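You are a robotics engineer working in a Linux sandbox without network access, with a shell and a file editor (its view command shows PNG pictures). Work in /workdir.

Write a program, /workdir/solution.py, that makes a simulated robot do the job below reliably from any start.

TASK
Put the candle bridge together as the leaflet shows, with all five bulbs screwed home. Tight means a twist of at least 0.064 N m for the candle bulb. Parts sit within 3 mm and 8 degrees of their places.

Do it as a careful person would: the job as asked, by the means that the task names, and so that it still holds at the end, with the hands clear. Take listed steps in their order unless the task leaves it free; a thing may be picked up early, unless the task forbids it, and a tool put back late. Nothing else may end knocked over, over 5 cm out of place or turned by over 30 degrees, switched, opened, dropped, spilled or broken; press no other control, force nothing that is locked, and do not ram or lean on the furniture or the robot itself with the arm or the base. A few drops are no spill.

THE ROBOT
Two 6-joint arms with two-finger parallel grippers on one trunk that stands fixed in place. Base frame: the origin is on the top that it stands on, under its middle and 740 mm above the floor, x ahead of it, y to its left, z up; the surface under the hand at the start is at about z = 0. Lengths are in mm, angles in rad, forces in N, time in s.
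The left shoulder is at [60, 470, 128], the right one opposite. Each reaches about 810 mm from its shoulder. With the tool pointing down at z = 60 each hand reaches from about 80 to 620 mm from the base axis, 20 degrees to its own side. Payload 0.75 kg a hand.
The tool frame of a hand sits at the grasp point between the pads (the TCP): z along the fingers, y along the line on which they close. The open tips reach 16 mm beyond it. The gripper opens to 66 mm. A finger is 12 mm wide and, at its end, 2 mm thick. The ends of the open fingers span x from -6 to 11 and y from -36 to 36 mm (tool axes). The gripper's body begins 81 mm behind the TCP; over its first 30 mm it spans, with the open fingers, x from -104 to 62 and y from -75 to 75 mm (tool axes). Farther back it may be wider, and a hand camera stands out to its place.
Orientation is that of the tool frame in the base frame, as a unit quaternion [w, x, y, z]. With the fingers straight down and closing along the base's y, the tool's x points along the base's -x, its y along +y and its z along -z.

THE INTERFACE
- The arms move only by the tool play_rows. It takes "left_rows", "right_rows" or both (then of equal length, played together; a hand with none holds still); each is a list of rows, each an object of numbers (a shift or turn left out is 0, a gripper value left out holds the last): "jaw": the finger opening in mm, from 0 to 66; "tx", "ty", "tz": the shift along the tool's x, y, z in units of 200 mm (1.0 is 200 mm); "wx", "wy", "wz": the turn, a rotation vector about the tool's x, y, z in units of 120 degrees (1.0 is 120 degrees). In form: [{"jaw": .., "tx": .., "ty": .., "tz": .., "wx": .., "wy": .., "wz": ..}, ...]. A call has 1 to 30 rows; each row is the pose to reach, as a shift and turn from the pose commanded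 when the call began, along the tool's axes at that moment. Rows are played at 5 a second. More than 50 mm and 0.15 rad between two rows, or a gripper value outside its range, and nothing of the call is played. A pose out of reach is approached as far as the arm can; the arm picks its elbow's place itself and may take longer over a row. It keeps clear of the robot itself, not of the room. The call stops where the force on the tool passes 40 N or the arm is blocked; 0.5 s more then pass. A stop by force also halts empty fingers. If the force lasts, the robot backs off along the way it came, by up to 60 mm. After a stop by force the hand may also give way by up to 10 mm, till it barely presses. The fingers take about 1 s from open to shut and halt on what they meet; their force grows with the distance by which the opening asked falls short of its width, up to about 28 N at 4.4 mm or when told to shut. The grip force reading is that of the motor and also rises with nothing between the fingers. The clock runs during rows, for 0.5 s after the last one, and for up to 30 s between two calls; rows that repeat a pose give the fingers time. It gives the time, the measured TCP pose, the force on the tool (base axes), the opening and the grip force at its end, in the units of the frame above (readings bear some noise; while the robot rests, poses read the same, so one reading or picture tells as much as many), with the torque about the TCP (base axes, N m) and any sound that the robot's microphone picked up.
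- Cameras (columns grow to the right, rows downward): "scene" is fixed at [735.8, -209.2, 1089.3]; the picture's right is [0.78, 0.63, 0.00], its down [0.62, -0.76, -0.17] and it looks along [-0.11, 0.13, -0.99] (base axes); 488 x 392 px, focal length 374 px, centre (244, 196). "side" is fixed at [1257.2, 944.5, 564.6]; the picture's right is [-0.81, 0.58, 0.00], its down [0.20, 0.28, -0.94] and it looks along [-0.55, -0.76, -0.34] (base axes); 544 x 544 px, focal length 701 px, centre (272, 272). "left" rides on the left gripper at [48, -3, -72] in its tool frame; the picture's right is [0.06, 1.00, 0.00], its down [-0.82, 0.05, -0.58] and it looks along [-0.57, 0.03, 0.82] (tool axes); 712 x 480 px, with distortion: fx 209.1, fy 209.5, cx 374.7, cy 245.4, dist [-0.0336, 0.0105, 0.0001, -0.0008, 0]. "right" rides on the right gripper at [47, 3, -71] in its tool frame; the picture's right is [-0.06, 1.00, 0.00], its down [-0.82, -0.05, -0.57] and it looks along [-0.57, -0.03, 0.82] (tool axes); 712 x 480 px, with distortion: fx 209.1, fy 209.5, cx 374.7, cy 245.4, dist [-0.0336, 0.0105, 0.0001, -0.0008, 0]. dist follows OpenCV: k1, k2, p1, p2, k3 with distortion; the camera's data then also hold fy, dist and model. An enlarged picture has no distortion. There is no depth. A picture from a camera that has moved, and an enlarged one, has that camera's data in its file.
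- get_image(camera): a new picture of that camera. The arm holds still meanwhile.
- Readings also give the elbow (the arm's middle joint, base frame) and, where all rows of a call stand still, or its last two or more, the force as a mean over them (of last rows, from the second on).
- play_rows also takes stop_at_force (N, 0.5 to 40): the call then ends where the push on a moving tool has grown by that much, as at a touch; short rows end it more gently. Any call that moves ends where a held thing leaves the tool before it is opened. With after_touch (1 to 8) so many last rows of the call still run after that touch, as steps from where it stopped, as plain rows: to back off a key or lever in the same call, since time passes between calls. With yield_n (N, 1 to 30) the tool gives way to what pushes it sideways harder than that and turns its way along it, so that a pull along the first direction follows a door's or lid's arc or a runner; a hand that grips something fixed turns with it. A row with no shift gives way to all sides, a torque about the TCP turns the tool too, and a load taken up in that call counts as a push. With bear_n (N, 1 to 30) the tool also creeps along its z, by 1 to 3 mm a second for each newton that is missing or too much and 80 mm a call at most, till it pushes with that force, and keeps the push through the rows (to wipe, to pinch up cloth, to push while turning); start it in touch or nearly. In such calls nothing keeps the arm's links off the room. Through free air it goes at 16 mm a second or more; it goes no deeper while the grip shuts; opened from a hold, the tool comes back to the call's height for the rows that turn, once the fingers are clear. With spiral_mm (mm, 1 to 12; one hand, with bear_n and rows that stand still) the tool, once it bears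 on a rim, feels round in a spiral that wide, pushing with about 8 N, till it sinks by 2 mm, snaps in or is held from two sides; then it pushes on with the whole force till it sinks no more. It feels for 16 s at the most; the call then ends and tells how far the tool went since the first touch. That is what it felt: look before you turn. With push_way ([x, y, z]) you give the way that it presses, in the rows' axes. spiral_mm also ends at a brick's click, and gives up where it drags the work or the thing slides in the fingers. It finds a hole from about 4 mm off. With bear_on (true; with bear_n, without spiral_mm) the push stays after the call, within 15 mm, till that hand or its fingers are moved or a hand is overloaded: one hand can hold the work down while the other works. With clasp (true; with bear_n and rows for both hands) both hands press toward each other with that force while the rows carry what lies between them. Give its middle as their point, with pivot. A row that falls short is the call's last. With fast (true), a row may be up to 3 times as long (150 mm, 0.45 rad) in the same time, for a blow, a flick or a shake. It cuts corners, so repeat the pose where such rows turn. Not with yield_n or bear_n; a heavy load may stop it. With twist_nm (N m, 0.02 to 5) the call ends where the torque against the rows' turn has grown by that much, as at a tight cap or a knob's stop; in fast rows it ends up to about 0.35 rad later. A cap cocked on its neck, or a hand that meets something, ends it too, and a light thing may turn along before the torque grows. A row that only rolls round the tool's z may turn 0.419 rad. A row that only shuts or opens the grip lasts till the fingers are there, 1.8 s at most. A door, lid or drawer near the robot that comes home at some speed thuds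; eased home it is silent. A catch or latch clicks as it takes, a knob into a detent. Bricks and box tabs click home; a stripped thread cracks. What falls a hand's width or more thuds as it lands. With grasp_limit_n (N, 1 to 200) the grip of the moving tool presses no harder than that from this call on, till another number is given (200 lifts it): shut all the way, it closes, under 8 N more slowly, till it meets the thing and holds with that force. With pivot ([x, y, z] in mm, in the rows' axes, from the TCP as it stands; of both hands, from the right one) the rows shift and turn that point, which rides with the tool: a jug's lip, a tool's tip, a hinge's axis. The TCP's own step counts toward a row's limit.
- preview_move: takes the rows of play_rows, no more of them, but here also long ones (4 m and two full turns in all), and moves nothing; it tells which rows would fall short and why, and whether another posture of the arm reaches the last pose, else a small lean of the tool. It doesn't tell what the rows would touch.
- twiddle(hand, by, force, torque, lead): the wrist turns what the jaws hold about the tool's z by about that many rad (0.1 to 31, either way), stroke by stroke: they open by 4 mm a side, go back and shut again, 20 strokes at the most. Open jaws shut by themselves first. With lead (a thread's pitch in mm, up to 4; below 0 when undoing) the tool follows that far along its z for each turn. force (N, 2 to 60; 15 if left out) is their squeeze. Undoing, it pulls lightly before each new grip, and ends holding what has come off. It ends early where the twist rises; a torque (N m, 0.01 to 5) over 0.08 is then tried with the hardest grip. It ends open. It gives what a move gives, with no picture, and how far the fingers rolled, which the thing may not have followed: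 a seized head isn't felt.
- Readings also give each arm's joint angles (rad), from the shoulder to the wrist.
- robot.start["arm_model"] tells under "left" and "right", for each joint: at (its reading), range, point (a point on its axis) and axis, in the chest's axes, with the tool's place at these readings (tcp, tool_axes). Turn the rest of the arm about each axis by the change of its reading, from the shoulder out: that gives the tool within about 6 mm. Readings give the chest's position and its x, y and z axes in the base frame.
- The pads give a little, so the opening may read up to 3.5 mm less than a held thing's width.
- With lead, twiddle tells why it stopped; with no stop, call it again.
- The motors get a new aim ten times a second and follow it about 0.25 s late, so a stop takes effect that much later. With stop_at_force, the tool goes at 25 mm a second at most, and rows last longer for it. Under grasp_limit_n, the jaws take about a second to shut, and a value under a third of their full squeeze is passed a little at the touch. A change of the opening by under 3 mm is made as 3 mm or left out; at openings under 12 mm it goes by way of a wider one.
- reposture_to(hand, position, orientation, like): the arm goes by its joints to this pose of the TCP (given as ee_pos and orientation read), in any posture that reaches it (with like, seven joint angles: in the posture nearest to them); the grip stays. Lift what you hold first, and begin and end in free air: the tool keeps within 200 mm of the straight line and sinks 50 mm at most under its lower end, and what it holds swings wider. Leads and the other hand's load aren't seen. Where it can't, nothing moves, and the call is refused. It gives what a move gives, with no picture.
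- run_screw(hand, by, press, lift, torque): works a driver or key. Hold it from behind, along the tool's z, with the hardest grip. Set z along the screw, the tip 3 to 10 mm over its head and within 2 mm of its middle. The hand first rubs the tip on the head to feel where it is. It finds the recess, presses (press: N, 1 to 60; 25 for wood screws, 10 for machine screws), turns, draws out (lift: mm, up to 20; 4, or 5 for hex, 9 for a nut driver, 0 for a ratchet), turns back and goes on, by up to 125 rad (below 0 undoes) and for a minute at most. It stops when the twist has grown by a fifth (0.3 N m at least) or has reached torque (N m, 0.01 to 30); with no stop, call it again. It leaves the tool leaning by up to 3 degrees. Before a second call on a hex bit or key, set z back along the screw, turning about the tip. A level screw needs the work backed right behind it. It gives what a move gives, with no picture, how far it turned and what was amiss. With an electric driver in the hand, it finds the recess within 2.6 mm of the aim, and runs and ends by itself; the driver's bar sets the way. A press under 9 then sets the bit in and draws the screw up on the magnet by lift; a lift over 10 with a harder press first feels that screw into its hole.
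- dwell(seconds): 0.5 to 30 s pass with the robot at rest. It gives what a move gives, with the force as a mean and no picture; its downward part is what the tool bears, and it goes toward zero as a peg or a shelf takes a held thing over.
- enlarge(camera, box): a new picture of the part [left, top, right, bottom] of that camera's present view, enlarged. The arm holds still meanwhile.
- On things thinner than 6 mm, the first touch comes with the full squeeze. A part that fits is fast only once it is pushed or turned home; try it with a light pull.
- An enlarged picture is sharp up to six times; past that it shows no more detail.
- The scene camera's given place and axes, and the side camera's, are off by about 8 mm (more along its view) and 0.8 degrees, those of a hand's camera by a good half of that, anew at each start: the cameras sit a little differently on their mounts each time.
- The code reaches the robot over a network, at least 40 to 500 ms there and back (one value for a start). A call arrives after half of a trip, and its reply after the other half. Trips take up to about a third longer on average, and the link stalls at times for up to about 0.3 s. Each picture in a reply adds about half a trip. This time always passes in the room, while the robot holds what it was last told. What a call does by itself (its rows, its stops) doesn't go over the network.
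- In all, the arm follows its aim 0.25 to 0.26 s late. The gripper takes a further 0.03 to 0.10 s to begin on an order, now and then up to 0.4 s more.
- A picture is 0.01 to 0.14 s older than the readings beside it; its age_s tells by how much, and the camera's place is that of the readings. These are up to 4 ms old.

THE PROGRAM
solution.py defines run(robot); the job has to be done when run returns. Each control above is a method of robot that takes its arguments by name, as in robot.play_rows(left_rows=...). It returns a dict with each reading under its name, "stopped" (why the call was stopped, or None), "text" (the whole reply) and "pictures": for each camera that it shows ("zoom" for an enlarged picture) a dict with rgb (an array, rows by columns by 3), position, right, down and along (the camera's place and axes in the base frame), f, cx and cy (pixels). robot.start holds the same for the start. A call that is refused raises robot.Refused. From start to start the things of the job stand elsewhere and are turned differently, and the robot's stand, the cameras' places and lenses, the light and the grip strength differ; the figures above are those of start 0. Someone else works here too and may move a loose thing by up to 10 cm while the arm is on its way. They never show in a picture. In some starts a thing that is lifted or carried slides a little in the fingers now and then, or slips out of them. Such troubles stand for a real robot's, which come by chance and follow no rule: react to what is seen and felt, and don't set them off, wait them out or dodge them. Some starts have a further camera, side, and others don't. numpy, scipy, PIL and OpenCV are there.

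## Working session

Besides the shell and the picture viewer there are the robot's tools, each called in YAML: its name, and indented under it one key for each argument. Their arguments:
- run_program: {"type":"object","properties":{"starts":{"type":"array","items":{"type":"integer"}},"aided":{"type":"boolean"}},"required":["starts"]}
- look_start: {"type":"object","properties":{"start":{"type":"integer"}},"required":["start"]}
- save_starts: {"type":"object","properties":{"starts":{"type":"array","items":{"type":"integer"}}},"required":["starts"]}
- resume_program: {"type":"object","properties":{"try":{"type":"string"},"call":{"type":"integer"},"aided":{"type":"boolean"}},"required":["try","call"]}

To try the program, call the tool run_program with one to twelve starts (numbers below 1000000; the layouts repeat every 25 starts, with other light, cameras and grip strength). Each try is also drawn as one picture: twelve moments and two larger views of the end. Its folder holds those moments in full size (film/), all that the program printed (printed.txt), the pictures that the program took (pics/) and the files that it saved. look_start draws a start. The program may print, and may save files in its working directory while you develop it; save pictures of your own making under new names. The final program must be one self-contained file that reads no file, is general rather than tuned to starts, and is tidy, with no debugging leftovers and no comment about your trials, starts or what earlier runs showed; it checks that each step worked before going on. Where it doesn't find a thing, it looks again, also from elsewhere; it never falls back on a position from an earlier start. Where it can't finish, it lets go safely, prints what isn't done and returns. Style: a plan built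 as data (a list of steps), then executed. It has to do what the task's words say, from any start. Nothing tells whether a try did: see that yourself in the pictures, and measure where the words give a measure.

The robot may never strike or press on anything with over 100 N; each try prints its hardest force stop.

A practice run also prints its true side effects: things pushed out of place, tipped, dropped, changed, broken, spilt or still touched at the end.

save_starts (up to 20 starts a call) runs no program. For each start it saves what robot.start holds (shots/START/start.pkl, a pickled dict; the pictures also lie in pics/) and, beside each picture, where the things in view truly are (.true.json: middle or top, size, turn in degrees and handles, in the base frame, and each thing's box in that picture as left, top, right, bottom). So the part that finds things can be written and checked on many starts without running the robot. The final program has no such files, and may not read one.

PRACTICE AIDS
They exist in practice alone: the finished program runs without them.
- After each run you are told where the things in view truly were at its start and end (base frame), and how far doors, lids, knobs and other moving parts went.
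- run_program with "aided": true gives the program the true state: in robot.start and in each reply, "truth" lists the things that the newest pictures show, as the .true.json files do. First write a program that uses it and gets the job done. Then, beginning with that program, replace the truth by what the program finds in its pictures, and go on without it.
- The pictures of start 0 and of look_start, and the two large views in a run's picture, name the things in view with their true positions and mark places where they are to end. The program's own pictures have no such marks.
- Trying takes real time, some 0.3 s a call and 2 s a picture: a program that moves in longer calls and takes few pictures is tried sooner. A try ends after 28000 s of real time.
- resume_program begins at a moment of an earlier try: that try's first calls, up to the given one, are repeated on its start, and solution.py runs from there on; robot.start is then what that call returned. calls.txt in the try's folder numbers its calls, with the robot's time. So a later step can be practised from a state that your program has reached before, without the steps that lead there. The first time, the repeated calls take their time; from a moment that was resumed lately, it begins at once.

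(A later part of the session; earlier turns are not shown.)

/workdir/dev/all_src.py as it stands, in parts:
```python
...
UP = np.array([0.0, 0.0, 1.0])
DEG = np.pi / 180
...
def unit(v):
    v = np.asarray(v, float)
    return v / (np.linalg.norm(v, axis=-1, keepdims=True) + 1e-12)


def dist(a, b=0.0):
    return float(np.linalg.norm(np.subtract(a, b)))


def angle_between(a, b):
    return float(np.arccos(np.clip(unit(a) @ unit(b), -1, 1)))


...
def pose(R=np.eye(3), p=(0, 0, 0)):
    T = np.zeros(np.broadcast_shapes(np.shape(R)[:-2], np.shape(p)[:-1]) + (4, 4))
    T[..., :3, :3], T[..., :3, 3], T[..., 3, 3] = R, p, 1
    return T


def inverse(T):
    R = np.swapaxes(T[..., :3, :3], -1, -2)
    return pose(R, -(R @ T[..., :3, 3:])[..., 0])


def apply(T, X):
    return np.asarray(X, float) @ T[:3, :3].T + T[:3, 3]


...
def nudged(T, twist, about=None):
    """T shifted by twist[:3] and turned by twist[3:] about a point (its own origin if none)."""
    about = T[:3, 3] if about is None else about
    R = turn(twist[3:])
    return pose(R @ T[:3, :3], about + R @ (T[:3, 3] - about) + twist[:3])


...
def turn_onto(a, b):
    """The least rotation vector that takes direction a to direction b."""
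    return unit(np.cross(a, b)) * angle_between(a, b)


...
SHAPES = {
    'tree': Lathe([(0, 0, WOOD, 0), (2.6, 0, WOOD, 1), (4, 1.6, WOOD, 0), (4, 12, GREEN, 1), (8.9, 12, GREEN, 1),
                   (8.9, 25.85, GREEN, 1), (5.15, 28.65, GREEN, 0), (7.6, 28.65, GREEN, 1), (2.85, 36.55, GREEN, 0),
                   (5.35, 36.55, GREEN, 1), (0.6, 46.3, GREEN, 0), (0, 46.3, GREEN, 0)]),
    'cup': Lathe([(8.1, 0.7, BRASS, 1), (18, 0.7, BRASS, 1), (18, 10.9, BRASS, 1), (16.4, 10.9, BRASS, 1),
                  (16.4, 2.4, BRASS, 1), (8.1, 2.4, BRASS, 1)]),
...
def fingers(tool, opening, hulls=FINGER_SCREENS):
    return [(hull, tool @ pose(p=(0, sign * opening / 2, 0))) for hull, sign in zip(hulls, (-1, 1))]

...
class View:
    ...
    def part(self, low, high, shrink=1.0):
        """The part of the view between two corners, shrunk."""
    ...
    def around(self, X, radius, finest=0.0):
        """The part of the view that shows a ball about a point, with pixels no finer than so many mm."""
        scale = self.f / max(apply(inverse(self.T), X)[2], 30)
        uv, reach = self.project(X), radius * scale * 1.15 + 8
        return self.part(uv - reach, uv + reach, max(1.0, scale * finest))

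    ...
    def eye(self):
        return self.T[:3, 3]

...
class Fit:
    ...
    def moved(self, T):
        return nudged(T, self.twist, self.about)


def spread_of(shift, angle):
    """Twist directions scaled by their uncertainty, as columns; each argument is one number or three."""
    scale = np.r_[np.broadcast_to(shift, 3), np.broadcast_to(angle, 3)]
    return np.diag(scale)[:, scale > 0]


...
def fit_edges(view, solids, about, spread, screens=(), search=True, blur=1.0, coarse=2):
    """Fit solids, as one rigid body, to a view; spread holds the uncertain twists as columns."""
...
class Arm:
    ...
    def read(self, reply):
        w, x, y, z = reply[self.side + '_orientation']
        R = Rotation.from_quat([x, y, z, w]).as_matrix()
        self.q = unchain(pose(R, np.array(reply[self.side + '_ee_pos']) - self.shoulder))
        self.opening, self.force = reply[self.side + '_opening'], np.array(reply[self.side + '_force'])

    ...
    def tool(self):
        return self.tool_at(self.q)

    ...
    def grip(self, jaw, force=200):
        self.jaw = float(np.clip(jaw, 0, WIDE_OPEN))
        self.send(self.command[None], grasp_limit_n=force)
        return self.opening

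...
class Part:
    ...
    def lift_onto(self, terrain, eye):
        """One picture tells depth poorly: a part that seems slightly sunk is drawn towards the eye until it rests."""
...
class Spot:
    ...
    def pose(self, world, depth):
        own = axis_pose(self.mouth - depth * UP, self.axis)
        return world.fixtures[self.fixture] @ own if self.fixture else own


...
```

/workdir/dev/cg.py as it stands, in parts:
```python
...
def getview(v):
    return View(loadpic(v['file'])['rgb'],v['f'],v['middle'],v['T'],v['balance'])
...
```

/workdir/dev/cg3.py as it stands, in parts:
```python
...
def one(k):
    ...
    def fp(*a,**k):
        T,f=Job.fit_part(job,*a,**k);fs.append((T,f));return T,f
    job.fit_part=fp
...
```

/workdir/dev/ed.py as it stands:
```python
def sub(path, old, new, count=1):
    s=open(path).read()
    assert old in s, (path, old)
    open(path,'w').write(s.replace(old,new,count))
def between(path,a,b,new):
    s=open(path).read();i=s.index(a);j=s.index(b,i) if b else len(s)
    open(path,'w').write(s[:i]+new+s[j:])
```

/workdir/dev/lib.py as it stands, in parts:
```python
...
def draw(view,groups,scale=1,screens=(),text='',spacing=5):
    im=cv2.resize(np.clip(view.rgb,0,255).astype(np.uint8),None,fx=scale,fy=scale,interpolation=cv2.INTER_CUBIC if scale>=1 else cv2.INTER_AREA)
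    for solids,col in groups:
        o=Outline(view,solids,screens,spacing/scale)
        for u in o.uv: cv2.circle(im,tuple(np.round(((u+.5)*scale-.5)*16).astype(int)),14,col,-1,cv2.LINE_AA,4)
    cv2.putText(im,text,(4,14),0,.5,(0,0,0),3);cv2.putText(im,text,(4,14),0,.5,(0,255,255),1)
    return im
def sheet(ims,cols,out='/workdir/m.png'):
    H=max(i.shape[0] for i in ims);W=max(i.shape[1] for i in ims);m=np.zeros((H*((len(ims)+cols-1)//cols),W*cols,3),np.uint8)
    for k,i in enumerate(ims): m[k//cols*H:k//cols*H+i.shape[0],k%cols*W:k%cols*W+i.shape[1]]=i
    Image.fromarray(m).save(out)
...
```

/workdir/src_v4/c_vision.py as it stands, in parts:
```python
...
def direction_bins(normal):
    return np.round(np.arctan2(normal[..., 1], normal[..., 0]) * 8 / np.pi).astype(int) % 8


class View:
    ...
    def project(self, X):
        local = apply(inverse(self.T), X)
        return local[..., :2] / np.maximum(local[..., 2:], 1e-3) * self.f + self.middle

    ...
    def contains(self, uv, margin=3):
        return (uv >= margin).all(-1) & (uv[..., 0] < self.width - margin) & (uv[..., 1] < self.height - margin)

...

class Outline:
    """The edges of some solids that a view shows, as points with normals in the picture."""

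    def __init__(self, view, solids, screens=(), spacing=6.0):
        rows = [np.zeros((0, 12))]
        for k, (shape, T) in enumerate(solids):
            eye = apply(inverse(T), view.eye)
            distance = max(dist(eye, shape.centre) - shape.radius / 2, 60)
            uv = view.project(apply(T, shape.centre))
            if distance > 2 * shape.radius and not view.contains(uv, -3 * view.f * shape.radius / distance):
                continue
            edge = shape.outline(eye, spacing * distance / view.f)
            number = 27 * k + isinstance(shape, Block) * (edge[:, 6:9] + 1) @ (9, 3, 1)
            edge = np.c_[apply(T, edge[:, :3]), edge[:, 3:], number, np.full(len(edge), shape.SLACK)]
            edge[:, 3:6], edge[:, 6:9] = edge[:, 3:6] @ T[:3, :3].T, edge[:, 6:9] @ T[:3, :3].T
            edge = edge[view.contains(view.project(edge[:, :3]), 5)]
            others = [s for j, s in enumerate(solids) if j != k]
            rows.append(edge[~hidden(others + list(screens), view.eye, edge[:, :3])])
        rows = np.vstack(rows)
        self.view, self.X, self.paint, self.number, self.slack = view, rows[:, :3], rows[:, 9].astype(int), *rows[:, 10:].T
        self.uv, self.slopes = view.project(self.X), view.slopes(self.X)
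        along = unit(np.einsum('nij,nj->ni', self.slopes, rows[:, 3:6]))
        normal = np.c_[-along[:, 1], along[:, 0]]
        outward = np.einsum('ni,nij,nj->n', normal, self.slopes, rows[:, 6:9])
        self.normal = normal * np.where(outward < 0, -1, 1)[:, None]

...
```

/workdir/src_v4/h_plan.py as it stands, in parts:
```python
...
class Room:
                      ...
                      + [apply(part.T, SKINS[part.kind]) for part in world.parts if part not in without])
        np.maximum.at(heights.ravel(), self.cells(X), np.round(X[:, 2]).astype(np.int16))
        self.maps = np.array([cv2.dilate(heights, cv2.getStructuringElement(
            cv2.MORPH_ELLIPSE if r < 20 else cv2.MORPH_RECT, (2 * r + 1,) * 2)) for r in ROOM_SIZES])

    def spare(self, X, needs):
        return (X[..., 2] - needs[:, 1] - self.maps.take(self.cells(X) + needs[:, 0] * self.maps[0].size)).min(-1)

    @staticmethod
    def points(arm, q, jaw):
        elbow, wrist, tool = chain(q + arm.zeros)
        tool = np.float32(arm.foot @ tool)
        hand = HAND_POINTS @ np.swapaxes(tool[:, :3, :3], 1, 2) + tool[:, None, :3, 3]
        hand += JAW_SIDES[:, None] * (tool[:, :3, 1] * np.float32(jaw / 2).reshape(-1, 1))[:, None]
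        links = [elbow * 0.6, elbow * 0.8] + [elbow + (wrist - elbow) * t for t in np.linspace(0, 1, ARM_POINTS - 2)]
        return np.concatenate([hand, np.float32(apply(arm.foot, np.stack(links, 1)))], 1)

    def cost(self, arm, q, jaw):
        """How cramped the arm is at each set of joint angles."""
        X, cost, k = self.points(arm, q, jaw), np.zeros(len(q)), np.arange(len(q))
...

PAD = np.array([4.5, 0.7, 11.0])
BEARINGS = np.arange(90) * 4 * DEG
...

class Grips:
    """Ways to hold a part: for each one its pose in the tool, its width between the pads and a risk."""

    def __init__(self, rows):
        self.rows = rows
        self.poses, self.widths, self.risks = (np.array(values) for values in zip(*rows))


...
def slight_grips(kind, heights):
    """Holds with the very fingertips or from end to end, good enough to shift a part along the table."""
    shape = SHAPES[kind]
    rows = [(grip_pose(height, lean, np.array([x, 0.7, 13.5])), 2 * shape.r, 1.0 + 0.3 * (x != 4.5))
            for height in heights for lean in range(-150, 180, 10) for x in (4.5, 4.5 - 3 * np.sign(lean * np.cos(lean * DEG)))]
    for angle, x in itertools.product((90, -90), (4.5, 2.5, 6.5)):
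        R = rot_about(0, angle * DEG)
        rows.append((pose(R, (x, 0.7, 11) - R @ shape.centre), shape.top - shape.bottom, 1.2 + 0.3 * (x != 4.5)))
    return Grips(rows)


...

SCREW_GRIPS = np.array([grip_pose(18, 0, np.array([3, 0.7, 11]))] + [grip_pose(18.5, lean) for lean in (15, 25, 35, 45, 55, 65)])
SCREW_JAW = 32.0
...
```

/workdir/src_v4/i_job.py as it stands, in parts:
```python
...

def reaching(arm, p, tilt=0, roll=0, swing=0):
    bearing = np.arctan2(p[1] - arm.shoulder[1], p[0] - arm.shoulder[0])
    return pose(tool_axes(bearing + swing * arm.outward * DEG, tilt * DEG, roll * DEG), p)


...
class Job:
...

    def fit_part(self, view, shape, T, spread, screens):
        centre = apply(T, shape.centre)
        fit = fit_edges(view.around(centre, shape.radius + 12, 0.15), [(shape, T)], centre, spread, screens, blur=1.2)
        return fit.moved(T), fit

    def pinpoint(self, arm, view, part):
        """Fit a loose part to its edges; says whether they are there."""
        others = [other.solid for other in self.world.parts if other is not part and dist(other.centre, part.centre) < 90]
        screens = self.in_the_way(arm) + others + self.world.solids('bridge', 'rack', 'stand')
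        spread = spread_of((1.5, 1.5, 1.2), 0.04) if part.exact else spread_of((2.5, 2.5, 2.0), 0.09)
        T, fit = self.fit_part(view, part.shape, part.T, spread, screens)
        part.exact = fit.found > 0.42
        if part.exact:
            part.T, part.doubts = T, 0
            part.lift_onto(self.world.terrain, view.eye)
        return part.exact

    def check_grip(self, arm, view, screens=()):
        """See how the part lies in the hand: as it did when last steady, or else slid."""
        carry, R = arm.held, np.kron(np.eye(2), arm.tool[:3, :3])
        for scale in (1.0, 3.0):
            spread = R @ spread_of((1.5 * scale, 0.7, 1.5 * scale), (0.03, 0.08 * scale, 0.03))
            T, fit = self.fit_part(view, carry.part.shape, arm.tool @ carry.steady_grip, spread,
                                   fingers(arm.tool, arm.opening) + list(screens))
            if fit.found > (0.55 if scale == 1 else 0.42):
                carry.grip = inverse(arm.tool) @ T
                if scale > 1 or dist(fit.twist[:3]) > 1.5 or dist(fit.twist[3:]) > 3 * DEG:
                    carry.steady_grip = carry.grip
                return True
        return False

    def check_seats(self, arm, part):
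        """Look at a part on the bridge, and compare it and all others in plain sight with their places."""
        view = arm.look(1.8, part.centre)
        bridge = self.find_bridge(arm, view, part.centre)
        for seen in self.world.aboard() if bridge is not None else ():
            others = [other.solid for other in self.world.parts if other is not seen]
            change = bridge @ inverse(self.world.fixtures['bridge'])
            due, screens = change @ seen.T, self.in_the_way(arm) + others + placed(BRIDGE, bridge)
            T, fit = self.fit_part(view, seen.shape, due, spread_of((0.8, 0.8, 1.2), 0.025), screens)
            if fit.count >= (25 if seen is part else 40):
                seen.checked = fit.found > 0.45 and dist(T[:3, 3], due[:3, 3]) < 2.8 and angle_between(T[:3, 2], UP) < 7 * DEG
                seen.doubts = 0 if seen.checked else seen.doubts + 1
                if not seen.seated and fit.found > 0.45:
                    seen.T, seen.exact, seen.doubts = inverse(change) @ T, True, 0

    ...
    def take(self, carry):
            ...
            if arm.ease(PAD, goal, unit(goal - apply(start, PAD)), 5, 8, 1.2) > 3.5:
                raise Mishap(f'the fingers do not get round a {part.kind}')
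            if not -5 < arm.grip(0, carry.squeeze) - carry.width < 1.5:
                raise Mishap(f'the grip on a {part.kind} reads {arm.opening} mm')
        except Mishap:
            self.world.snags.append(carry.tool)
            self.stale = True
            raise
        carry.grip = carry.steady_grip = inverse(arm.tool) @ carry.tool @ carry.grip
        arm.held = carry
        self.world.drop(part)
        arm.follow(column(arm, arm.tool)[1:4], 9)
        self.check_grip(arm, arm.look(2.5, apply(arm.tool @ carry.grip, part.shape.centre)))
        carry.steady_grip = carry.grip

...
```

```bash
cd /workdir/src; cat > /tmp/e1.py <<'E'
exec(open('/workdir/dev/ed.py').read())
sub('c_vision.py','''            edge = edge[view.contains(view.project(edge[:, :3]), 5)]
''','''            edge = edge[view.contains(view.project(edge[:, :3]), 5)]
            if isinstance(shape, Lathe):
                edge = edge[distinct(view.project(edge[:, :3]), view.project(edge[:, :3] + unit(edge[:, 3:6])), spacing)]
''')
sub('c_vision.py','''class Outline:
''','''def distinct(uv, ahead, spacing):
    """Which points of some curves to keep so that none counts twice where the curves run together in a picture."""
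    bins = direction_bins(ahead - uv)
    place = (uv @ (1, 1j)) * np.exp(-1j * bins * np.pi / 8)
    return np.unique(bins + 8 * (place.real // (0.8 * spacing) + 1000 * (place.imag // 3)), return_index=True)[1]


class Outline:
''')
E
python3 /tmp/e1.py; cd ../dev; time python3 cg3.py a
```

```text
bad 26 time 0.07476298426371661
tree found [0.49 0.51 0.54 0.58 0.69 0.78] jump [0.25 0.73 1.33 1.84 4.06]
cup found [0.64 0.66 0.69 0.72 0.76 0.81] jump [0.15 0.58 0.93 1.17 2.42]
sleeve found [0.32 0.57 0.65 0.7  0.76 0.81] jump [ 0.28  1.72  4.07  5.59 16.84]
bulb found [0.46 0.56 0.59 0.66 0.73 0.79] jump [0.48 1.53 2.6  3.8  5.68]
real	1m27.714s
user	2m42.451s
sys	0m8.492s
```

```bash
cd /workdir/src; cat > /tmp/e2.py <<'E'
exec(open('/workdir/dev/ed.py').read())
between('i_job.py','''    def check_grip(''','''    def check_seats(''','''    def check_grip(self, arm, view, screens=()):
        """See how the part lies in the hand: as it did when last steady, or else slid."""
        carry, R = arm.held, np.kron(np.eye(2), arm.tool[:3, :3])
        screens, fits = fingers(arm.tool, arm.opening) + list(screens), []
        for scale, search in ((1, False), (1, True), (2, True), (3.5, True)):
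            spread = R @ spread_of((1.5 * scale, 0.7, 1.5 * scale), (0.02, 0.06 * scale, 0.02))
            T, fit = self.fit_part(view, carry.part.shape, arm.tool @ carry.steady_grip, spread, screens, search)
            fits.append((fit.found + 0.5 * fit.least - 0.006 * dist(fit.twist[:3]) - 0.1 * dist(fit.twist[3:]), T, fit))
        _, T, fit = max(fits, key=lambda entry: entry[0])
        if fit.found > 0.42:
            carry.grip = inverse(arm.tool) @ T
            if dist(fit.twist[:3]) > 1.5 or dist(fit.twist[3:]) > 3 * DEG:
                carry.steady_grip = carry.grip
        return fit.found > 0.42

''')
sub('i_job.py','''    def fit_part(self, view, shape, T, spread, screens):
        centre = apply(T, shape.centre)
        fit = fit_edges(view.around(centre, shape.radius + 12, 0.15), [(shape, T)], centre, spread, screens, blur=1.2)''','''    @staticmethod
    def fit_part(view, shape, T, spread, screens, search=True):
        centre = apply(T, shape.centre)
        fit = fit_edges(view.around(centre, shape.radius + 12, 0.15), [(shape, T)], centre, spread, screens, search, 1.2)''')
sub('h_plan.py','''PAD = np.array([4.5, 0.7, 11.0])''','''PAD = np.array([4.5, 0.0, 11.0])''')
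sub('h_plan.py','''[x, 0.7, 13.5]''','''[x, 0, 13.5]''')
sub('h_plan.py','''(x, 0.7, 11)''','''(x, 0, 11)''')
sub('h_plan.py','''[3, 0.7, 11]''','''[3, 0, 11]''')
sub('h_plan.py','''class Grips:
''','''def centred(grip):
    """A part's pose in the tool once the pads have shut on its sides; one held by its ends stays as it is."""
    if abs(grip[1, 2]) > 0.7:
        return grip
    pinched = apply(grip, apply(inverse(grip), PAD) * UP)
    return nudged(grip, np.r_[0, -pinched[1], 0, turn_onto(grip[:3, 2], grip[:3, 2] * (1, 0, 1))], pinched)


class Grips:
''')
sub('i_job.py','''carry.grip = carry.steady_grip = inverse(arm.tool) @ carry.tool @ carry.grip''','''carry.grip = carry.steady_grip = centred(inverse(arm.tool) @ carry.tool @ carry.grip)''')
sub('i_job.py','''            part.T, part.doubts = T, 0
            part.lift_onto(self.world.terrain, view.eye)
''','''            part.T, part.doubts = T, 0
            if not part.spot:
                part.lift_onto(self.world.terrain, view.eye)
''')
E
python3 /tmp/e2.py; cd ../dev; sed -i 's/Job.fit_part(job,\*a/Job.fit_part(*a/' cg3.py; time python3 cg3.py b v | tail -150
```

```text
031_start0  548  908 TAKE right sleeve [ 463.1 -220.6   24.9] tilt58 h48/55r3 jaw35 > bridge[-20 165] 3.2 cpu39 20.5
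      prior [47.   1.4 -0.6 55.8  0. ]
     562 1 0.85 0.51 [47.5  2.1  1.  55.9  0.8]
     564 1 0.77 0.57 [47.4  2.4  1.1 55.3  0.9]
     566 1 0.73 0.55 [47.4  2.8  1.2 54.8  1.1]
     573 1 0.75 0.72 [46.9  3.3  1.2 59.6  0. ]
031_start10  482  627 TAKE right sleeve [ 472.7 -394.8   42. ] tilt0 h48/45 jaw35 > bridge[-20 165] 2.5 cpu35 20.6
      prior [48.1  1.   0.8 44.9 -0.1]
     496 1 0.69 0.65 [49.  -0.8  0.2 46.5 -0.3]
     499 1 0.76 0.68 [49.1 -1.3  0.2 47.1 -0.1]
     501 1 0.75 0.69 [47.8 -4.1  0.1 53.8 -0.2]
     508 1 0.79 0.73 [48.  -3.9  0.1 53.6 -0.4]
031_start11 1216 1844 TAKE left bulb [271.9 220.1  28.3] tilt3 h23/24 jaw32 > bridge[-20 165] 2.7 cpu72 16.6
      prior [22.6  0.5  0.7 24.1 -0.2]
     1230 1 0.56 0.27 [26.9  1.1 -0.8 25.   0. ]
     1232 1 0.60 0.37 [27.   1.  -0.5 24.9 -0.8]
     1234 1 0.61 0.43 [28.   6.4 -0.6 37.4 -0.4]
     1243 1 0.53 0.44 [22.8 10.2 -1.1 19.7  0.5]
031_start2 1215 2241 TAKE left bulb [511.9 254.   37.7] tilt0 h23/24 jaw32 > bridge[-20  82] 2.6 cpu71 16.8
      prior [23.5  1.   0.4 24.1 -0.5]
     1231 1 0.75 0.68 [23.8  1.8 -0.7 24.2 -0.4]
     1233 1 0.71 0.56 [24.1  1.4 -0.7 24.  -0.4]
     1235 1 0.74 0.66 [24.2  1.4 -0.7 24.5 -0.3]
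     1245 1 0.74 0.65 [25.1  1.1 -0.7 31.2 -0.7]
031_start4 1176 2363 TAKE left bulb [460.  490.    9.2] tilt90 h17/55 jaw32 > bridge[-20 165] 2.7 cpu79 16.5
      prior [18.5  0.4  0.6 54.8  0. ]
     1190 1 0.78 0.72 [19.6 -0.2 -0.  54.9 -0. ]
     1193 1 0.66 0.62 [20.6 -4.   0.1 58.3  0.3]
     1195 1 0.75 0.70 [20.4 -3.   0.  57.6  0.3]
     1204 1 0.78 0.73 [20.6 -3.  -0.1 58.  -0. ]
031_start6  602  843 TAKE right sleeve [ 561.6 -378.8   42. ] tilt0 h48/45 jaw35 > bridge[-20  82] 2.9 cpu41 20.3
      prior [47.1 -0.4 -1.  45.   0.4]
     617 1 0.69 0.61 [46.4  0.2  0.5 45.1  0. ]
     619 1 0.73 0.63 [46.9 -1.1  0.4 46.3 -0.2]
     621 1 0.77 0.66 [48.9 -9.5 -0.5 54.2 -1. ]
     636 1 0.80 0.67 [ 49.  -10.5  -0.2  54.3  -0.9]
031_start7  655  816 TAKE right sleeve [ 559.6 -466.4   42. ] tilt0 h48/45 jaw35 > bridge[-20 165] 2.8 cpu47 20.5
      prior [46.5 -0.   0.2 45.   0. ]
     669 1 0.73 0.66 [46.  -0.9 -0.9 46.2 -0.3]
     671 1 0.77 0.62 [46.3 -1.8 -1.  47.3 -0.2]
     673 1 0.76 0.61 [46.5 -1.7 -1.  47.  -0.4]
     683 1 0.69 0.46 [43.9 -1.3 -1.  52.6 -0.9]
031_start7  963 1252 TAKE left bulb [443.  290.7  37.7] tilt0 h23/65 jaw32 > bridge[-20 -82] 4.8 cpu65 16.8
      prior [22.8 -0.2  1.7 65.3 -0.1]
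     979 1 0.72 0.64 [23.   1.2 -0.7 69.   0.5]
     981 1 0.71 0.58 [23.2  0.9 -0.8 69.1  0.1]
     983 1 0.68 0.60 [23.   1.  -0.8 67.7  0.1]
     997 1 0.67 0.60 [23.   4.  -0.9 68.2  0.1]
031_start8  192  300 TAKE left tree [545.4 234.1  23.6] tilt0 h20/35 jaw32 > bridge[-20   0] 5.4 cpu17 16.6
      prior [18.7  0.5 -0.8 34.9  0. ]
     207 1 0.68 0.62 [17.3  2.7  0.4 34.7 -0.4]
     209 1 0.74 0.72 [18.8  4.9  0.3 40.   0.1]
     211 1 0.79 0.76 [18.8  5.   0.4 40.   0. ]
     222 1 0.75 0.60 [18.8  4.9  0.3 39.9  0. ]
031_start8  704 1016 TAKE right sleeve [ 571.2 -381.7   42. ] tilt0 h48/55 jaw35 > table[565 -30] 6.0 cpu57 20.0
      prior [47.4 -0.5 -0.5 55.1  0.3]
     718 1 0.73 0.61 [46.3  1.9  0.8 54.3 -0.5]
     720 1 0.79 0.73 [49.  -0.1  0.9 56.9 -0.3]
031_start8  815 1191 TAKE right sleeve [ 292.3 -355.5   30. ] tilt0 h48/45 jaw35 > bridge[-20   0] 2.4 cpu65 20.8
      prior [46.7  0.3  1.  44.3 -0.2]
     829 1 0.74 0.64 [46.7 -0.4  0.7 45.3 -0.6]
     831 1 0.80 0.68 [47.1 -1.4  0.6 46.5 -0.7]
     833 1 0.79 0.68 [47.2 -1.5  0.6 46.6 -0.8]
     843 1 0.78 0.72 [45.5 -2.9  0.7 52.7 -0.5]
     847 1 0.77 0.72 [45.9 -2.2  0.7 50.6 -0.4]
     856 1 0.77 0.73 [45.6 -2.1  0.7 53.  -0.5]
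     860 1 0.78 0.75 [45.7 -2.2  0.7 53.  -0.3]
031_start9  752  936 TAKE right sleeve [ 310.1 -376.4   30. ] tilt0 h48/12 jaw35 > bridge[-20 -82] 2.0 cpu45 19.9
      prior [47.4 -0.3  1.3 11.5 -0.5]
     766 1 0.79 0.73 [47.5 -0.6 -0.6 12.  -0.4]
     768 1 0.78 0.54 [47.9 -0.8 -0.6 12.2 -0.4]
     770 1 0.81 0.71 [51.2 -0.9 -0.6 12.3 -0.2]
     781 1 0.79 0.59 [51.2 -0.9 -0.5 12.3 -0.1]
032_start103  596 1029 TAKE right sleeve [ 640.2 -260.3   42. ] tilt0 h48/45 jaw35 > bridge[-20  82] 2.4 cpu50 20.0
      prior [46.7 -0.1  0.3 45.1 -0.2]
     611 1 0.71 0.52 [47.8 -0.7 -0.6 46.5 -0.7]
     613 1 0.81 0.77 [47.1 -1.6 -0.7 49.8 -1. ]
     615 1 0.80 0.73 [47.1 -1.8 -0.6 50.4 -1.3]
     626 1 0.74 0.65 [46.8 -3.1 -0.5 49.9  0. ]
     630 1 0.74 0.62 [46.7 -3.9 -0.7 50.  -0.7]
     642 1 0.77 0.66 [46.6 -5.  -1.  50.1  0. ]
     646 1 0.80 0.73 [46.6 -7.  -1.2 51.  -0.2]
032_start112  891 1180 TAKE right bulb [450.   95.5 157.4] tilt0 h17/45 jaw32 > bridge[ -20 -165] 2.4 cpu77 16.7
      prior [16.3  0.4 -1.  44.1 -0.1]
     906 1 0.77 0.72 [21.  -5.2  0.3 42.6 -0.1]
     908 1 0.80 0.70 [21.5 -6.1  0.2 43.8 -0.7]
     910 1 0.80 0.74 [21.1 -5.2  0.3 43.3 -0.3]
     923 1 0.80 0.74 [21.4 -4.6  0.3 49.2  0.4]
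032_start113  631  854 TAKE right sleeve [ 599.4 -377.6   42. ] tilt0 h48/45 jaw35 > bridge[-20  82] 2.5 cpu61 20.0
      prior [47.1  0.6 -0.2 45.2  0.2]
     646 1 0.70 0.60 [47.   0.1  0.6 47.2 -0. ]
     648 1 0.79 0.64 [49.   2.   0.5 44.9 -0.1]
     650 1 0.74 0.66 [49.5  0.8  0.5 45.9  0.1]
     661 1 0.77 0.69 [49.1  1.9  0.6 47.  -0.2]
     665 1 0.74 0.69 [48.9  2.3  0.6 46.5 -0.1]
     678 1 0.80 0.77 [48.2 -1.   0.5 53.8 -0.2]
     682 1 0.78 0.63 [48.9  1.4  0.7 48.8  0.2]
032_start116  631  936 TAKE right sleeve [ 536.  -394.5   42. ] tilt0 h48/45 jaw35 > bridge[-20  82] 2.5 cpu58 20.5
      prior [47.3  0.6 -1.  45.7  0.2]
     647 1 0.71 0.64 [48.4  0.2  0.8 47.1  0.1]
     649 1 0.76 0.69 [48.6 -0.6  0.6 48.4 -0. ]
     651 1 0.70 0.55 [47.5 -0.8  0.7 50.4  0.1]
     661 1 0.71 0.49 [47.5 -0.2  0.7 51.1 -0.1]
     665 1 0.69 0.57 [47.1 -1.1  0.7 53.3  0.1]
     676 1 0.75 0.69 [46.1  1.6  0.6 53.2 -0.7]
032_start119  736  956 TAKE right sleeve [ 447.1 -306.4   42. ] tilt0 h48/45 jaw35 > bridge[-20  82] 2.8 cpu58 20.2
      prior [47.4  0.7  1.2 44.8 -0.1]
     751 1 0.74 0.61 [48.7 -0.2  0.8 46.2 -0.3]
     754 1 0.78 0.69 [49.7 -1.6  0.5 45.9 -0.5]
     756 1 0.78 0.66 [49.5 -0.6  0.5 45.  -0.6]
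     768 1 0.81 0.72 [48.2 -4.1  0.6 52.1 -0.6]
032_start121  178  327 TAKE left tree [429.6 293.7  31.1] tilt0 h24/55 jaw31 > bridge[31 42] 3.9 cpu19 16.6
      prior [24.  -0.1  0.7 55.1 -0.2]
     194 1 0.71 0.54 [25.2  1.3 -0.9 54.9 -0.7]
     196 1 0.72 0.63 [25.1  1.4 -1.  54.7 -0.9]
     198 1 0.72 0.67 [25.   1.4 -0.9 54.3 -0.7]
     209 1 0.73 0.69 [24.9  1.3 -0.8 53.6 -0.4]
     213 1 0.70 0.63 [25.1  1.2 -0.9 54.4 -0.5]
     228 1 0.60 0.46 [25.   0.6 -0.9 63.4  0. ]
     232 1 0.60 0.50 [25.1  0.6 -0.8 64.2  0.1]
032_start121 1160 1940 TAKE right bulb [432.8  62.9 157.4] tilt0 h17/45 jaw32 > bridge[ -20 -165] 2.4 cpu105 16.5
      prior [14.4 -1.3 -0.2 45.4  0. ]
     1176 1 0.76 0.62 [19.8 -6.8 -1.1 46.7 -0.3]
     1178 1 0.70 0.57 [19.8 -6.6 -1.  46.4 -0.3]
     1180 1 0.75 0.65 [19.9 -7.1 -1.1 46.7 -0.2]
     1193 1 0.77 0.68 [21.2 -5.6 -0.9 49.9 -0.1]
bad 19 time 0.24719526791592905
tree found [0.5  0.52 0.55 0.58 0.7  0.78] jump [0.25 0.74 1.29 1.79 4.04]
cup found [0.64 0.66 0.7  0.72 0.76 0.81] jump [0.15 0.57 0.97 1.44 2.42]
sleeve found [0.39 0.65 0.69 0.72 0.77 0.82] jump [0.27 1.37 2.77 4.08 7.23]
bulb found [0.53 0.61 0.65 0.68 0.74 0.79] jump [ 0.46  1.15  1.97  2.82 11.41]
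real	4m47.239s
user	8m56.107s
sys	0m24.563s
```

```bash
cd /workdir/dev; cat > cgv.py <<'E'
from cg3 import *
R=pickle.load(open('cg_%s.pkl'%sys.argv[1],'rb'));ims=[]
for a in sys.argv[2:]:
    run,n=a.split(':');n=int(n)
    for c,o in zip(C,R):
        if c['run'].endswith(run):
            for x in o:
                if x[0]==n:
                    v=[v for v in c['views'] if v['n']==n][0];sh=SHAPES[c['kind']];T=v['tool']@x[4];view=getview(v).around(apply(T,sh.centre),sh.radius+6)
                    s=620/view.height;ims.append(draw(view,[([(sh,v['tool']@o[0][4])],(0,255,0)),([(sh,T)],(255,0,255))],s,fingers(v['tool'],c['opening']),a+' %.2f'%x[2],9)[:,int(view.width*s*.2):int(view.width*s*.8)])
sheet(ims,4)
E
python3 cgv.py b 031_start6:617 031_start6:619 031_start6:621 031_start6:636 031_start10:501 start119:768 031_start11:1230 031_start11:1243
```

```text
(no output)
```

View /workdir/m.png

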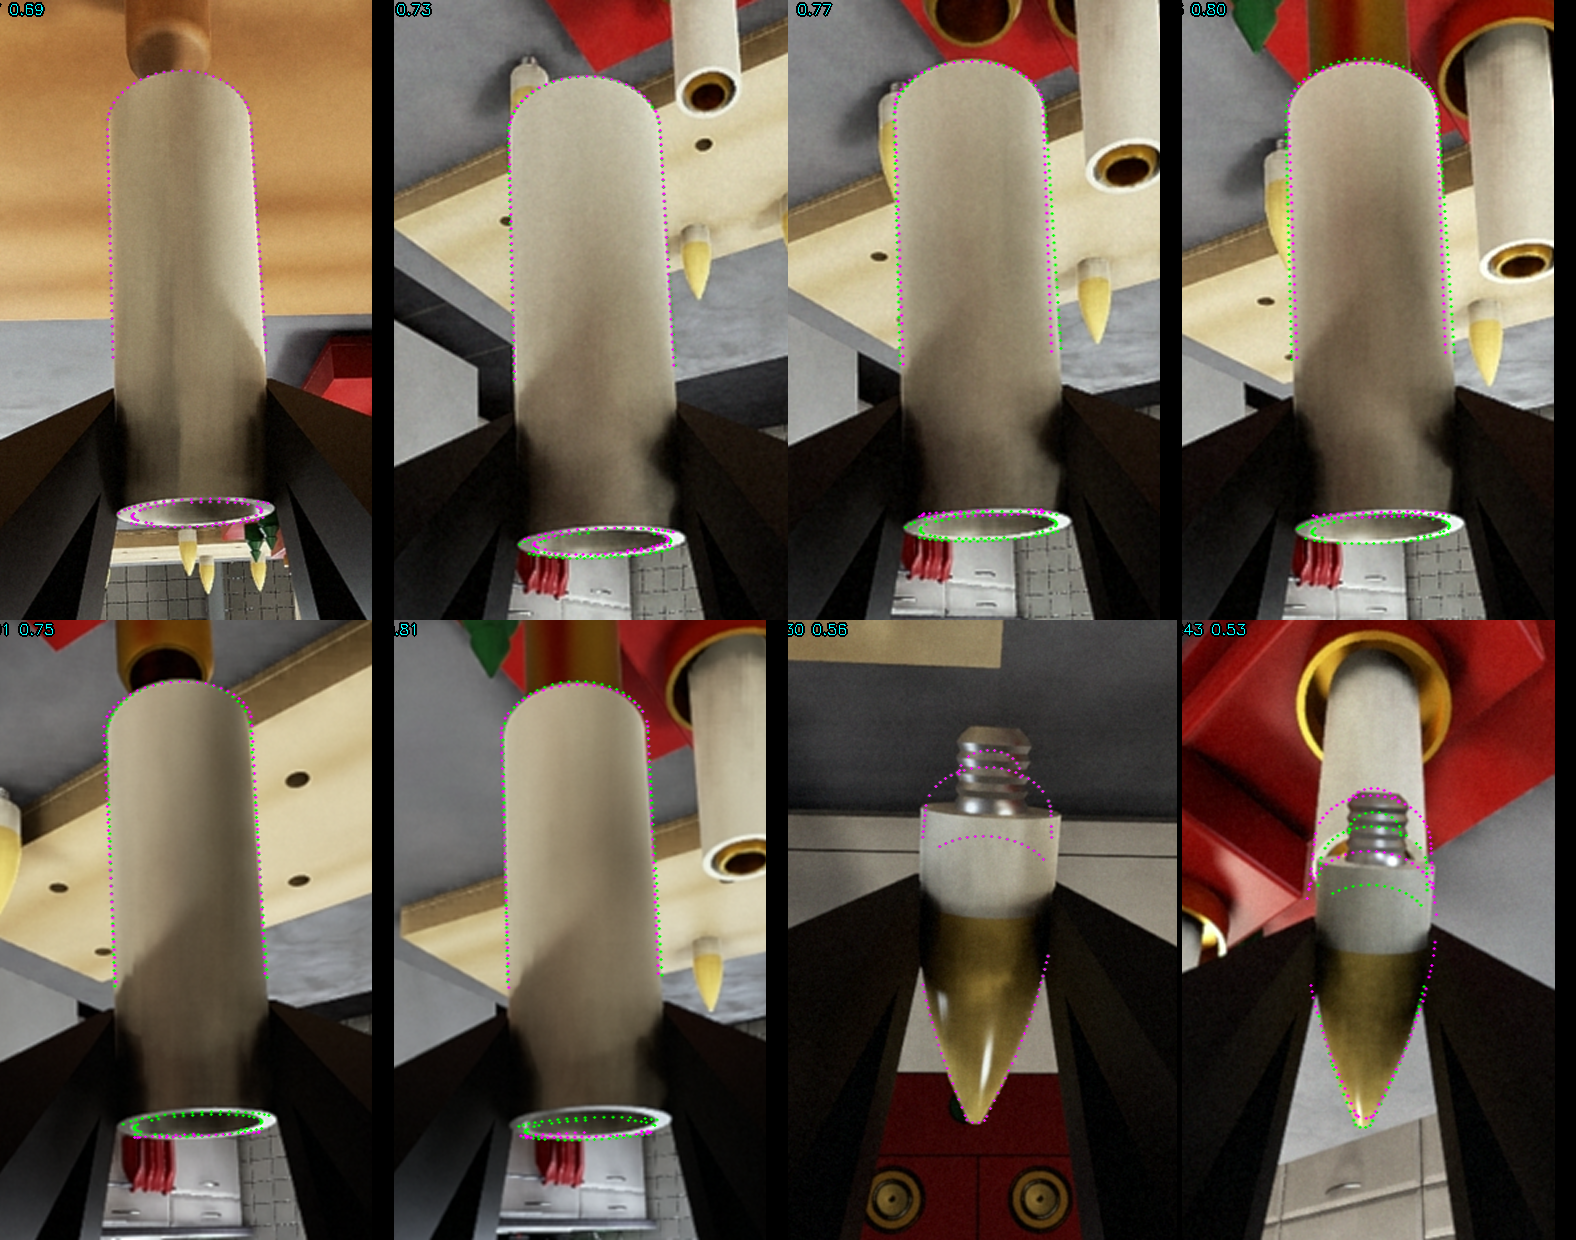

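```bash
cd /workdir/src; cat > /tmp/e3.py <<'E'
exec(open('/workdir/dev/ed.py').read())
between('i_job.py','''    def check_grip(''','''    def check_seats(''','''    def check_grip(self, arm, view, screens=()):
        """See how the part lies in the hand: as it did when last steady, or else slid."""
        carry, R = arm.held, np.kron(np.eye(2), arm.tool[:3, :3])
        screens, best = fingers(arm.tool, arm.opening) + list(screens), (0, None, None, 0)
        for k, (scale, lean) in enumerate(SLIDES):
            guess = arm.tool @ nudged(carry.steady_grip, np.r_[0, 0, 0, 0, lean * DEG, 0], PAD)
            spread = R @ spread_of((1.5 * scale, 0.7, 1.5 * scale), (0.02, 0.06 * scale, 0.02))
            T, fit = self.fit_part(view, carry.part.shape, guess, spread, screens, k > 0)
            grip = inverse(arm.tool) @ T
            slide = dist(apply(grip @ inverse(carry.steady_grip), PAD), PAD)
            slide += 20 * angle_between(grip[:3, 2], carry.steady_grip[:3, 2])
            worth = fit.count * (fit.found - 0.3) / (1 + slide / 50)
            best = max(best, (worth, grip, slide, fit.found), key=lambda entry: entry[0])
            if k and best[3] > 0.7:
                break
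        _, grip, slide, found = best
        if found > 0.42:
            carry.grip, carry.steady_grip = grip, grip if slide > 2 else carry.steady_grip
        return found > 0.42

''')
sub('i_job.py','''

def reaching(''','''# How a part may have slid between the pads: how widely to seek it, and about what lean.
SLIDES = ((1, 0), (1, 0), (2, 0), (3.5, 0), (2.5, 25), (2.5, -25), (2.5, 50), (2.5, -50))


def reaching(''')
E
python3 /tmp/e3.py; cd ../dev; time python3 cg3.py c v | tail -150
```

```text
031_start0  548  908 TAKE right sleeve [ 463.1 -220.6   24.9] tilt58 h48/55r3 jaw35 > bridge[-20 165] 3.2 cpu39 20.5
      prior [47.   1.4 -0.6 55.8  0. ]
     562 1 0.84 0.50 [47.5  2.2  1.  55.7  0.8]
     564 1 0.75 0.53 [47.2  3.   1.1 54.5  0.9]
     566 1 0.72 0.52 [47.3  3.1  1.2 54.4  1.1]
     573 1 0.74 0.57 [46.9  3.3  1.2 59.4  0. ]
031_start7  963 1252 TAKE left bulb [443.  290.7  37.7] tilt0 h23/65 jaw32 > bridge[-20 -82] 4.8 cpu65 16.8
      prior [22.8 -0.2  1.7 65.3 -0.1]
     979 1 0.72 0.64 [23.   1.2 -0.7 69.   0.5]
     981 1 0.70 0.58 [23.2  1.  -0.8 69.   0. ]
     983 1 0.69 0.58 [23.   1.2 -0.8 68.   0.2]
     997 1 0.67 0.60 [23.   4.  -0.9 68.2  0.1]
031_start8  192  300 TAKE left tree [545.4 234.1  23.6] tilt0 h20/35 jaw32 > bridge[-20   0] 5.4 cpu17 16.6
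      prior [18.7  0.5 -0.8 34.9  0. ]
     207 1 0.68 0.62 [17.3  2.8  0.4 34.7 -0.4]
     209 1 0.74 0.72 [18.8  4.9  0.3 40.   0.1]
     211 1 0.78 0.76 [18.8  5.   0.4 40.   0. ]
     222 1 0.75 0.61 [18.8  4.9  0.3 39.9  0. ]
031_start8  704 1016 TAKE right sleeve [ 571.2 -381.7   42. ] tilt0 h48/55 jaw35 > table[565 -30] 6.0 cpu57 20.0
      prior [47.4 -0.5 -0.5 55.1  0.3]
     718 1 0.73 0.61 [46.3  1.9  0.8 54.3 -0.5]
     720 1 0.79 0.73 [49.  -0.1  0.9 56.9 -0.3]
031_start8  898 1291 TAKE right sleeve [ 713.4 -406.7   13. ] tilt85 h48/55 jaw35 > bridge[-20 -82] 2.6 cpu68 20.8
      prior [47.4  0.3  0.1 55.4  0.3]
     911 1 0.85 0.62 [46.5 -0.1  0.8 54.6 -0.4]
     913 1 0.76 0.66 [46.7 -0.3  0.8 54.4 -0.3]
     915 1 0.74 0.53 [43.8  3.4  0.2 54.9 -0.6]
     927 1 0.67 0.44 [42.9  5.8 -0.1 52.4 -1.3]
031_start9  752  936 TAKE right sleeve [ 310.1 -376.4   30. ] tilt0 h48/12 jaw35 > bridge[-20 -82] 2.0 cpu45 19.9
      prior [47.4 -0.3  1.3 11.5 -0.5]
     766 1 0.79 0.72 [47.5 -0.6 -0.6 12.  -0.4]
     768 1 0.77 0.53 [47.9 -0.8 -0.6 12.2 -0.4]
     770 1 0.81 0.71 [51.1 -0.9 -0.6 12.3 -0.2]
     781 1 0.79 0.59 [51.2 -0.9 -0.5 12.3 -0.1]
031_start9  965 1245 TAKE left bulb [503.2 352.1  37.7] tilt0 h23/65 jaw32 > bridge[-20 -82] 4.6 cpu59 16.7
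      prior [22.8 -0.2  2.8 65.5 -0. ]
     980 1 0.71 0.64 [23.3  1.  -0.8 66.7 -1. ]
     982 1 0.66 0.50 [23.3  0.9 -0.7 66.5 -1.1]
     984 1 0.72 0.53 [23.5  1.  -0.8 66.2 -0.8]
     986 1 0.69 0.55 [23.6  0.6 -0.8 66.9 -1. ]
     988 1 0.71 0.45 [23.8  1.1 -0.8 66.6 -0.7]
     999 1 0.72 0.61 [24.   2.  -0.8 68.2 -0.5]
     1003 1 0.74 0.60 [23.6  0.5 -0.7 66.7 -0.6]
032_start103  596 1029 TAKE right sleeve [ 640.2 -260.3   42. ] tilt0 h48/45 jaw35 > bridge[-20  82] 2.4 cpu50 20.0
      prior [46.7 -0.1  0.3 45.1 -0.2]
     611 1 0.71 0.52 [47.8 -0.7 -0.6 46.5 -0.7]
     613 1 0.74 0.43 [47.1 -1.5 -0.7 49.5 -0.9]
     615 1 0.80 0.75 [47.  -1.8 -0.6 50.6 -1.3]
     626 1 0.73 0.63 [46.9 -3.3 -0.5 50.2  0.1]
     630 1 0.73 0.62 [46.8 -4.2 -0.5 50.1  0. ]
     642 1 0.78 0.70 [46.6 -5.2 -1.1 50.5 -0.2]
     646 1 0.79 0.62 [46.6 -5.8 -1.1 49.3  0. ]
032_start103  708 1205 TAKE right sleeve [558.6 -90.   30. ] tilt0 h48/45 jaw35 > bridge[-20  82] 2.4 cpu56 20.0
      prior [48.5  0.1  0.4 45.2  0.1]
     722 1 0.75 0.61 [48.2 -0.6 -0.7 44.3 -0. ]
     724 1 0.68 0.50 [48.5 -1.5 -0.7 45.4  0.1]
     726 1 0.70 0.56 [48.2 -0.3 -0.7 44.  -0.1]
     734 1 0.69 0.49 [48.1  0.2 -0.6 45.  -0.1]
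     738 1 0.72 0.59 [48.2 -0.  -0.8 45.1 -0.4]
     750 1 0.76 0.61 [48.   0.1 -0.6 48.4 -0.4]
     754 1 0.75 0.64 [48.   0.1 -0.7 48.4 -0.6]
032_start112  891 1180 TAKE right bulb [450.   95.5 157.4] tilt0 h17/45 jaw32 > bridge[ -20 -165] 2.4 cpu77 16.7
      prior [16.3  0.4 -1.  44.1 -0.1]
     906 1 0.77 0.72 [21.  -5.1  0.4 42.5 -0.1]
     908 1 0.78 0.61 [21.2 -5.2  0.3 43.2 -0.3]
     910 1 0.80 0.74 [21.1 -5.1  0.3 43.3 -0.2]
     923 1 0.78 0.70 [21.4 -4.6  0.3 49.   0.4]
032_start118  613  956 TAKE right sleeve [ 506.9 -401.4   42. ] tilt0 h48/45 jaw35 > bridge[-20  82] 2.4 cpu59 20.1
      prior [48.1  0.2  1.  45.1 -0. ]
     628 1 0.70 0.60 [47.9  0.6  0.3 47.2 -0.8]
     631 1 0.79 0.69 [48.4 -0.7 -0.1 48.2 -1.3]
     633 1 0.78 0.63 [48.  -0.6  0.3 48.8 -0.5]
     646 1 0.76 0.64 [48.9  1.5  0.1 46.6 -1.1]
     650 1 0.77 0.62 [48.8  1.5  0.1 46.3 -1.1]
     664 1 0.83 0.82 [48.4  0.3  0.1 50.8 -1.2]
     668 1 0.78 0.71 [48.   0.4  0.1 51.4 -1. ]
032_start121  178  327 TAKE left tree [429.6 293.7  31.1] tilt0 h24/55 jaw31 > bridge[31 42] 3.9 cpu19 16.6
      prior [24.  -0.1  0.7 55.1 -0.2]
     194 1 0.71 0.52 [25.2  1.2 -0.9 55.  -0.7]
     196 1 0.71 0.54 [25.   1.6 -0.9 54.2 -0.7]
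     198 1 0.72 0.66 [25.   1.3 -0.9 54.3 -0.7]
     209 1 0.72 0.67 [24.9  1.3 -0.8 53.5 -0.4]
     213 1 0.70 0.63 [25.1  1.2 -0.9 54.4 -0.5]
     228 1 0.60 0.49 [25.   0.7 -0.9 63.5  0. ]
     232 1 0.59 0.49 [25.1  0.6 -0.8 64.4  0.1]
032_start121 1160 1940 TAKE right bulb [432.8  62.9 157.4] tilt0 h17/45 jaw32 > bridge[ -20 -165] 2.4 cpu105 16.5
      prior [14.4 -1.3 -0.2 45.4  0. ]
     1176 1 0.76 0.62 [19.8 -6.8 -1.1 46.7 -0.3]
     1178 1 0.70 0.57 [19.8 -6.6 -1.  46.4 -0.3]
     1180 1 0.75 0.65 [19.9 -7.1 -1.1 46.7 -0.2]
     1193 1 0.76 0.66 [21.1 -5.5 -0.9 49.4 -0.2]
bad 13 time 0.19267743725929223
tree found [0.48 0.52 0.54 0.58 0.7  0.78] jump [0.26 0.71 1.31 1.79 4.01]
cup found [0.65 0.66 0.7  0.72 0.76 0.81] jump [0.15 0.54 0.92 1.46 2.42]
sleeve found [0.57 0.65 0.68 0.72 0.76 0.81] jump [ 0.27  1.28  2.32  3.12 25.86]
bulb found [0.61 0.64 0.65 0.68 0.74 0.79] jump [0.42 1.11 1.95 2.42 3.47]
real	3m44.687s
user	7m2.521s
sys	0m15.302s
```

```bash
cd /workdir/src; cat > /tmp/e4.py <<'E'
exec(open('/workdir/dev/ed.py').read())
sub('i_job.py','''fit.count * (fit.found - 0.3) / (1 + slide / 50)''','''fit.count * dist(fit.moved(pose(p=fit.about))[:3, 3], view.eye) * (fit.found - 0.3) / (1 + slide / 50)''')
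sub('i_job.py','''fit.count * dist(fit.moved(pose(p=fit.about))[:3, 3], view.eye) * (fit.found - 0.3) / (1 + slide / 50)''','''fit.count * dist(fit.about + fit.twist[:3], view.eye) * (fit.found - 0.3) / (1 + slide / 50)''')
sub('i_job.py','''grip if slide > 2 else''','''grip if slide > 3.5 else''')
E
python3 /tmp/e4.py; cd ../dev; time python3 cg3.py d v | grep -A8 "sleeve \[\|^bad" | tail -90
```

```text
031_start0  548  908 TAKE right sleeve [ 463.1 -220.6   24.9] tilt58 h48/55r3 jaw35 > bridge[-20 165] 3.2 cpu39 20.5
      prior [47.   1.4 -0.6 55.8  0. ]
     562 1 0.84 0.50 [47.5  2.2  1.  55.7  0.8]
     564 1 0.75 0.53 [47.2  3.   1.1 54.5  0.9]
     566 1 0.72 0.52 [47.3  3.1  1.2 54.4  1.1]
     573 1 0.74 0.57 [46.9  3.3  1.2 59.4  0. ]
031_start7  963 1252 TAKE left bulb [443.  290.7  37.7] tilt0 h23/65 jaw32 > bridge[-20 -82] 4.8 cpu65 16.8
      prior [22.8 -0.2  1.7 65.3 -0.1]
     979 1 0.72 0.64 [23.   1.2 -0.7 69.   0.5]
--
031_start8  704 1016 TAKE right sleeve [ 571.2 -381.7   42. ] tilt0 h48/55 jaw35 > table[565 -30] 6.0 cpu57 20.0
      prior [47.4 -0.5 -0.5 55.1  0.3]
     718 1 0.73 0.61 [46.3  1.9  0.8 54.3 -0.5]
     720 1 0.79 0.73 [49.  -0.1  0.9 56.9 -0.3]
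031_start9  752  936 TAKE right sleeve [ 310.1 -376.4   30. ] tilt0 h48/12 jaw35 > bridge[-20 -82] 2.0 cpu45 19.9
      prior [47.4 -0.3  1.3 11.5 -0.5]
     766 1 0.79 0.72 [47.5 -0.6 -0.6 12.  -0.4]
     768 1 0.77 0.53 [47.9 -0.8 -0.6 12.2 -0.4]
     770 1 0.81 0.71 [51.1 -0.9 -0.6 12.3 -0.2]
     781 1 0.79 0.59 [51.2 -0.9 -0.5 12.3 -0.1]
031_start9  965 1245 TAKE left bulb [503.2 352.1  37.7] tilt0 h23/65 jaw32 > bridge[-20 -82] 4.6 cpu59 16.7
      prior [22.8 -0.2  2.8 65.5 -0. ]
     980 1 0.71 0.64 [23.3  1.  -0.8 66.7 -1. ]
--
032_start103  596 1029 TAKE right sleeve [ 640.2 -260.3   42. ] tilt0 h48/45 jaw35 > bridge[-20  82] 2.4 cpu50 20.0
      prior [46.7 -0.1  0.3 45.1 -0.2]
     611 1 0.71 0.52 [47.8 -0.7 -0.6 46.5 -0.7]
     613 1 0.74 0.43 [47.1 -1.5 -0.7 49.5 -0.9]
     615 1 0.73 0.62 [47.7  0.2 -0.7 46.1 -1.3]
     626 1 0.72 0.54 [47.7 -0.1 -0.3 43.9  0.4]
     630 1 0.71 0.59 [47.8 -0.4 -0.4 42.8  0.5]
     642 1 0.75 0.62 [47.9 -0.6 -0.7 41.6  0.4]
     646 1 0.79 0.68 [48.  -1.1 -0.8 40.5  0.4]
032_start103  708 1205 TAKE right sleeve [558.6 -90.   30. ] tilt0 h48/45 jaw35 > bridge[-20  82] 2.4 cpu56 20.0
      prior [48.5  0.1  0.4 45.2  0.1]
     722 1 0.75 0.61 [48.2 -0.6 -0.7 44.3 -0. ]
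     724 1 0.68 0.50 [48.5 -1.5 -0.7 45.4  0.1]
     726 1 0.70 0.56 [48.2 -0.3 -0.7 44.  -0.1]
     734 1 0.69 0.49 [48.1  0.2 -0.6 45.  -0.1]
     738 1 0.72 0.59 [48.2 -0.  -0.8 45.1 -0.4]
     750 1 0.76 0.61 [48.   0.1 -0.6 48.4 -0.4]
     754 1 0.72 0.54 [48.  -0.1 -0.6 48.3 -0.4]
--
032_start118  613  956 TAKE right sleeve [ 506.9 -401.4   42. ] tilt0 h48/45 jaw35 > bridge[-20  82] 2.4 cpu59 20.1
      prior [48.1  0.2  1.  45.1 -0. ]
     628 1 0.70 0.60 [47.9  0.6  0.3 47.2 -0.8]
     631 1 0.79 0.69 [48.4 -0.7 -0.1 48.2 -1.3]
     633 1 0.78 0.63 [48.  -0.6  0.3 48.8 -0.5]
     646 1 0.76 0.64 [48.9  1.5  0.1 46.6 -1.1]
     650 1 0.77 0.62 [48.8  1.5  0.1 46.3 -1.1]
     664 1 0.83 0.82 [48.4  0.3  0.1 50.8 -1.2]
     668 1 0.78 0.71 [48.   0.4  0.1 51.4 -1. ]
--
bad 12 time 0.1951248598384956
tree found [0.48 0.52 0.54 0.58 0.7  0.78] jump [0.26 0.72 1.31 1.79 4.01]
cup found [0.65 0.66 0.7  0.72 0.76 0.81] jump [0.15 0.55 0.92 1.46 2.42]
sleeve found [0.57 0.65 0.68 0.72 0.76 0.81] jump [ 0.26  1.25  2.22  3.04 32.23]
bulb found [0.58 0.64 0.65 0.68 0.74 0.79] jump [0.43 1.17 1.95 2.32 3.47]
real	3m47.147s
user	7m6.797s
sys	0m15.945s
```

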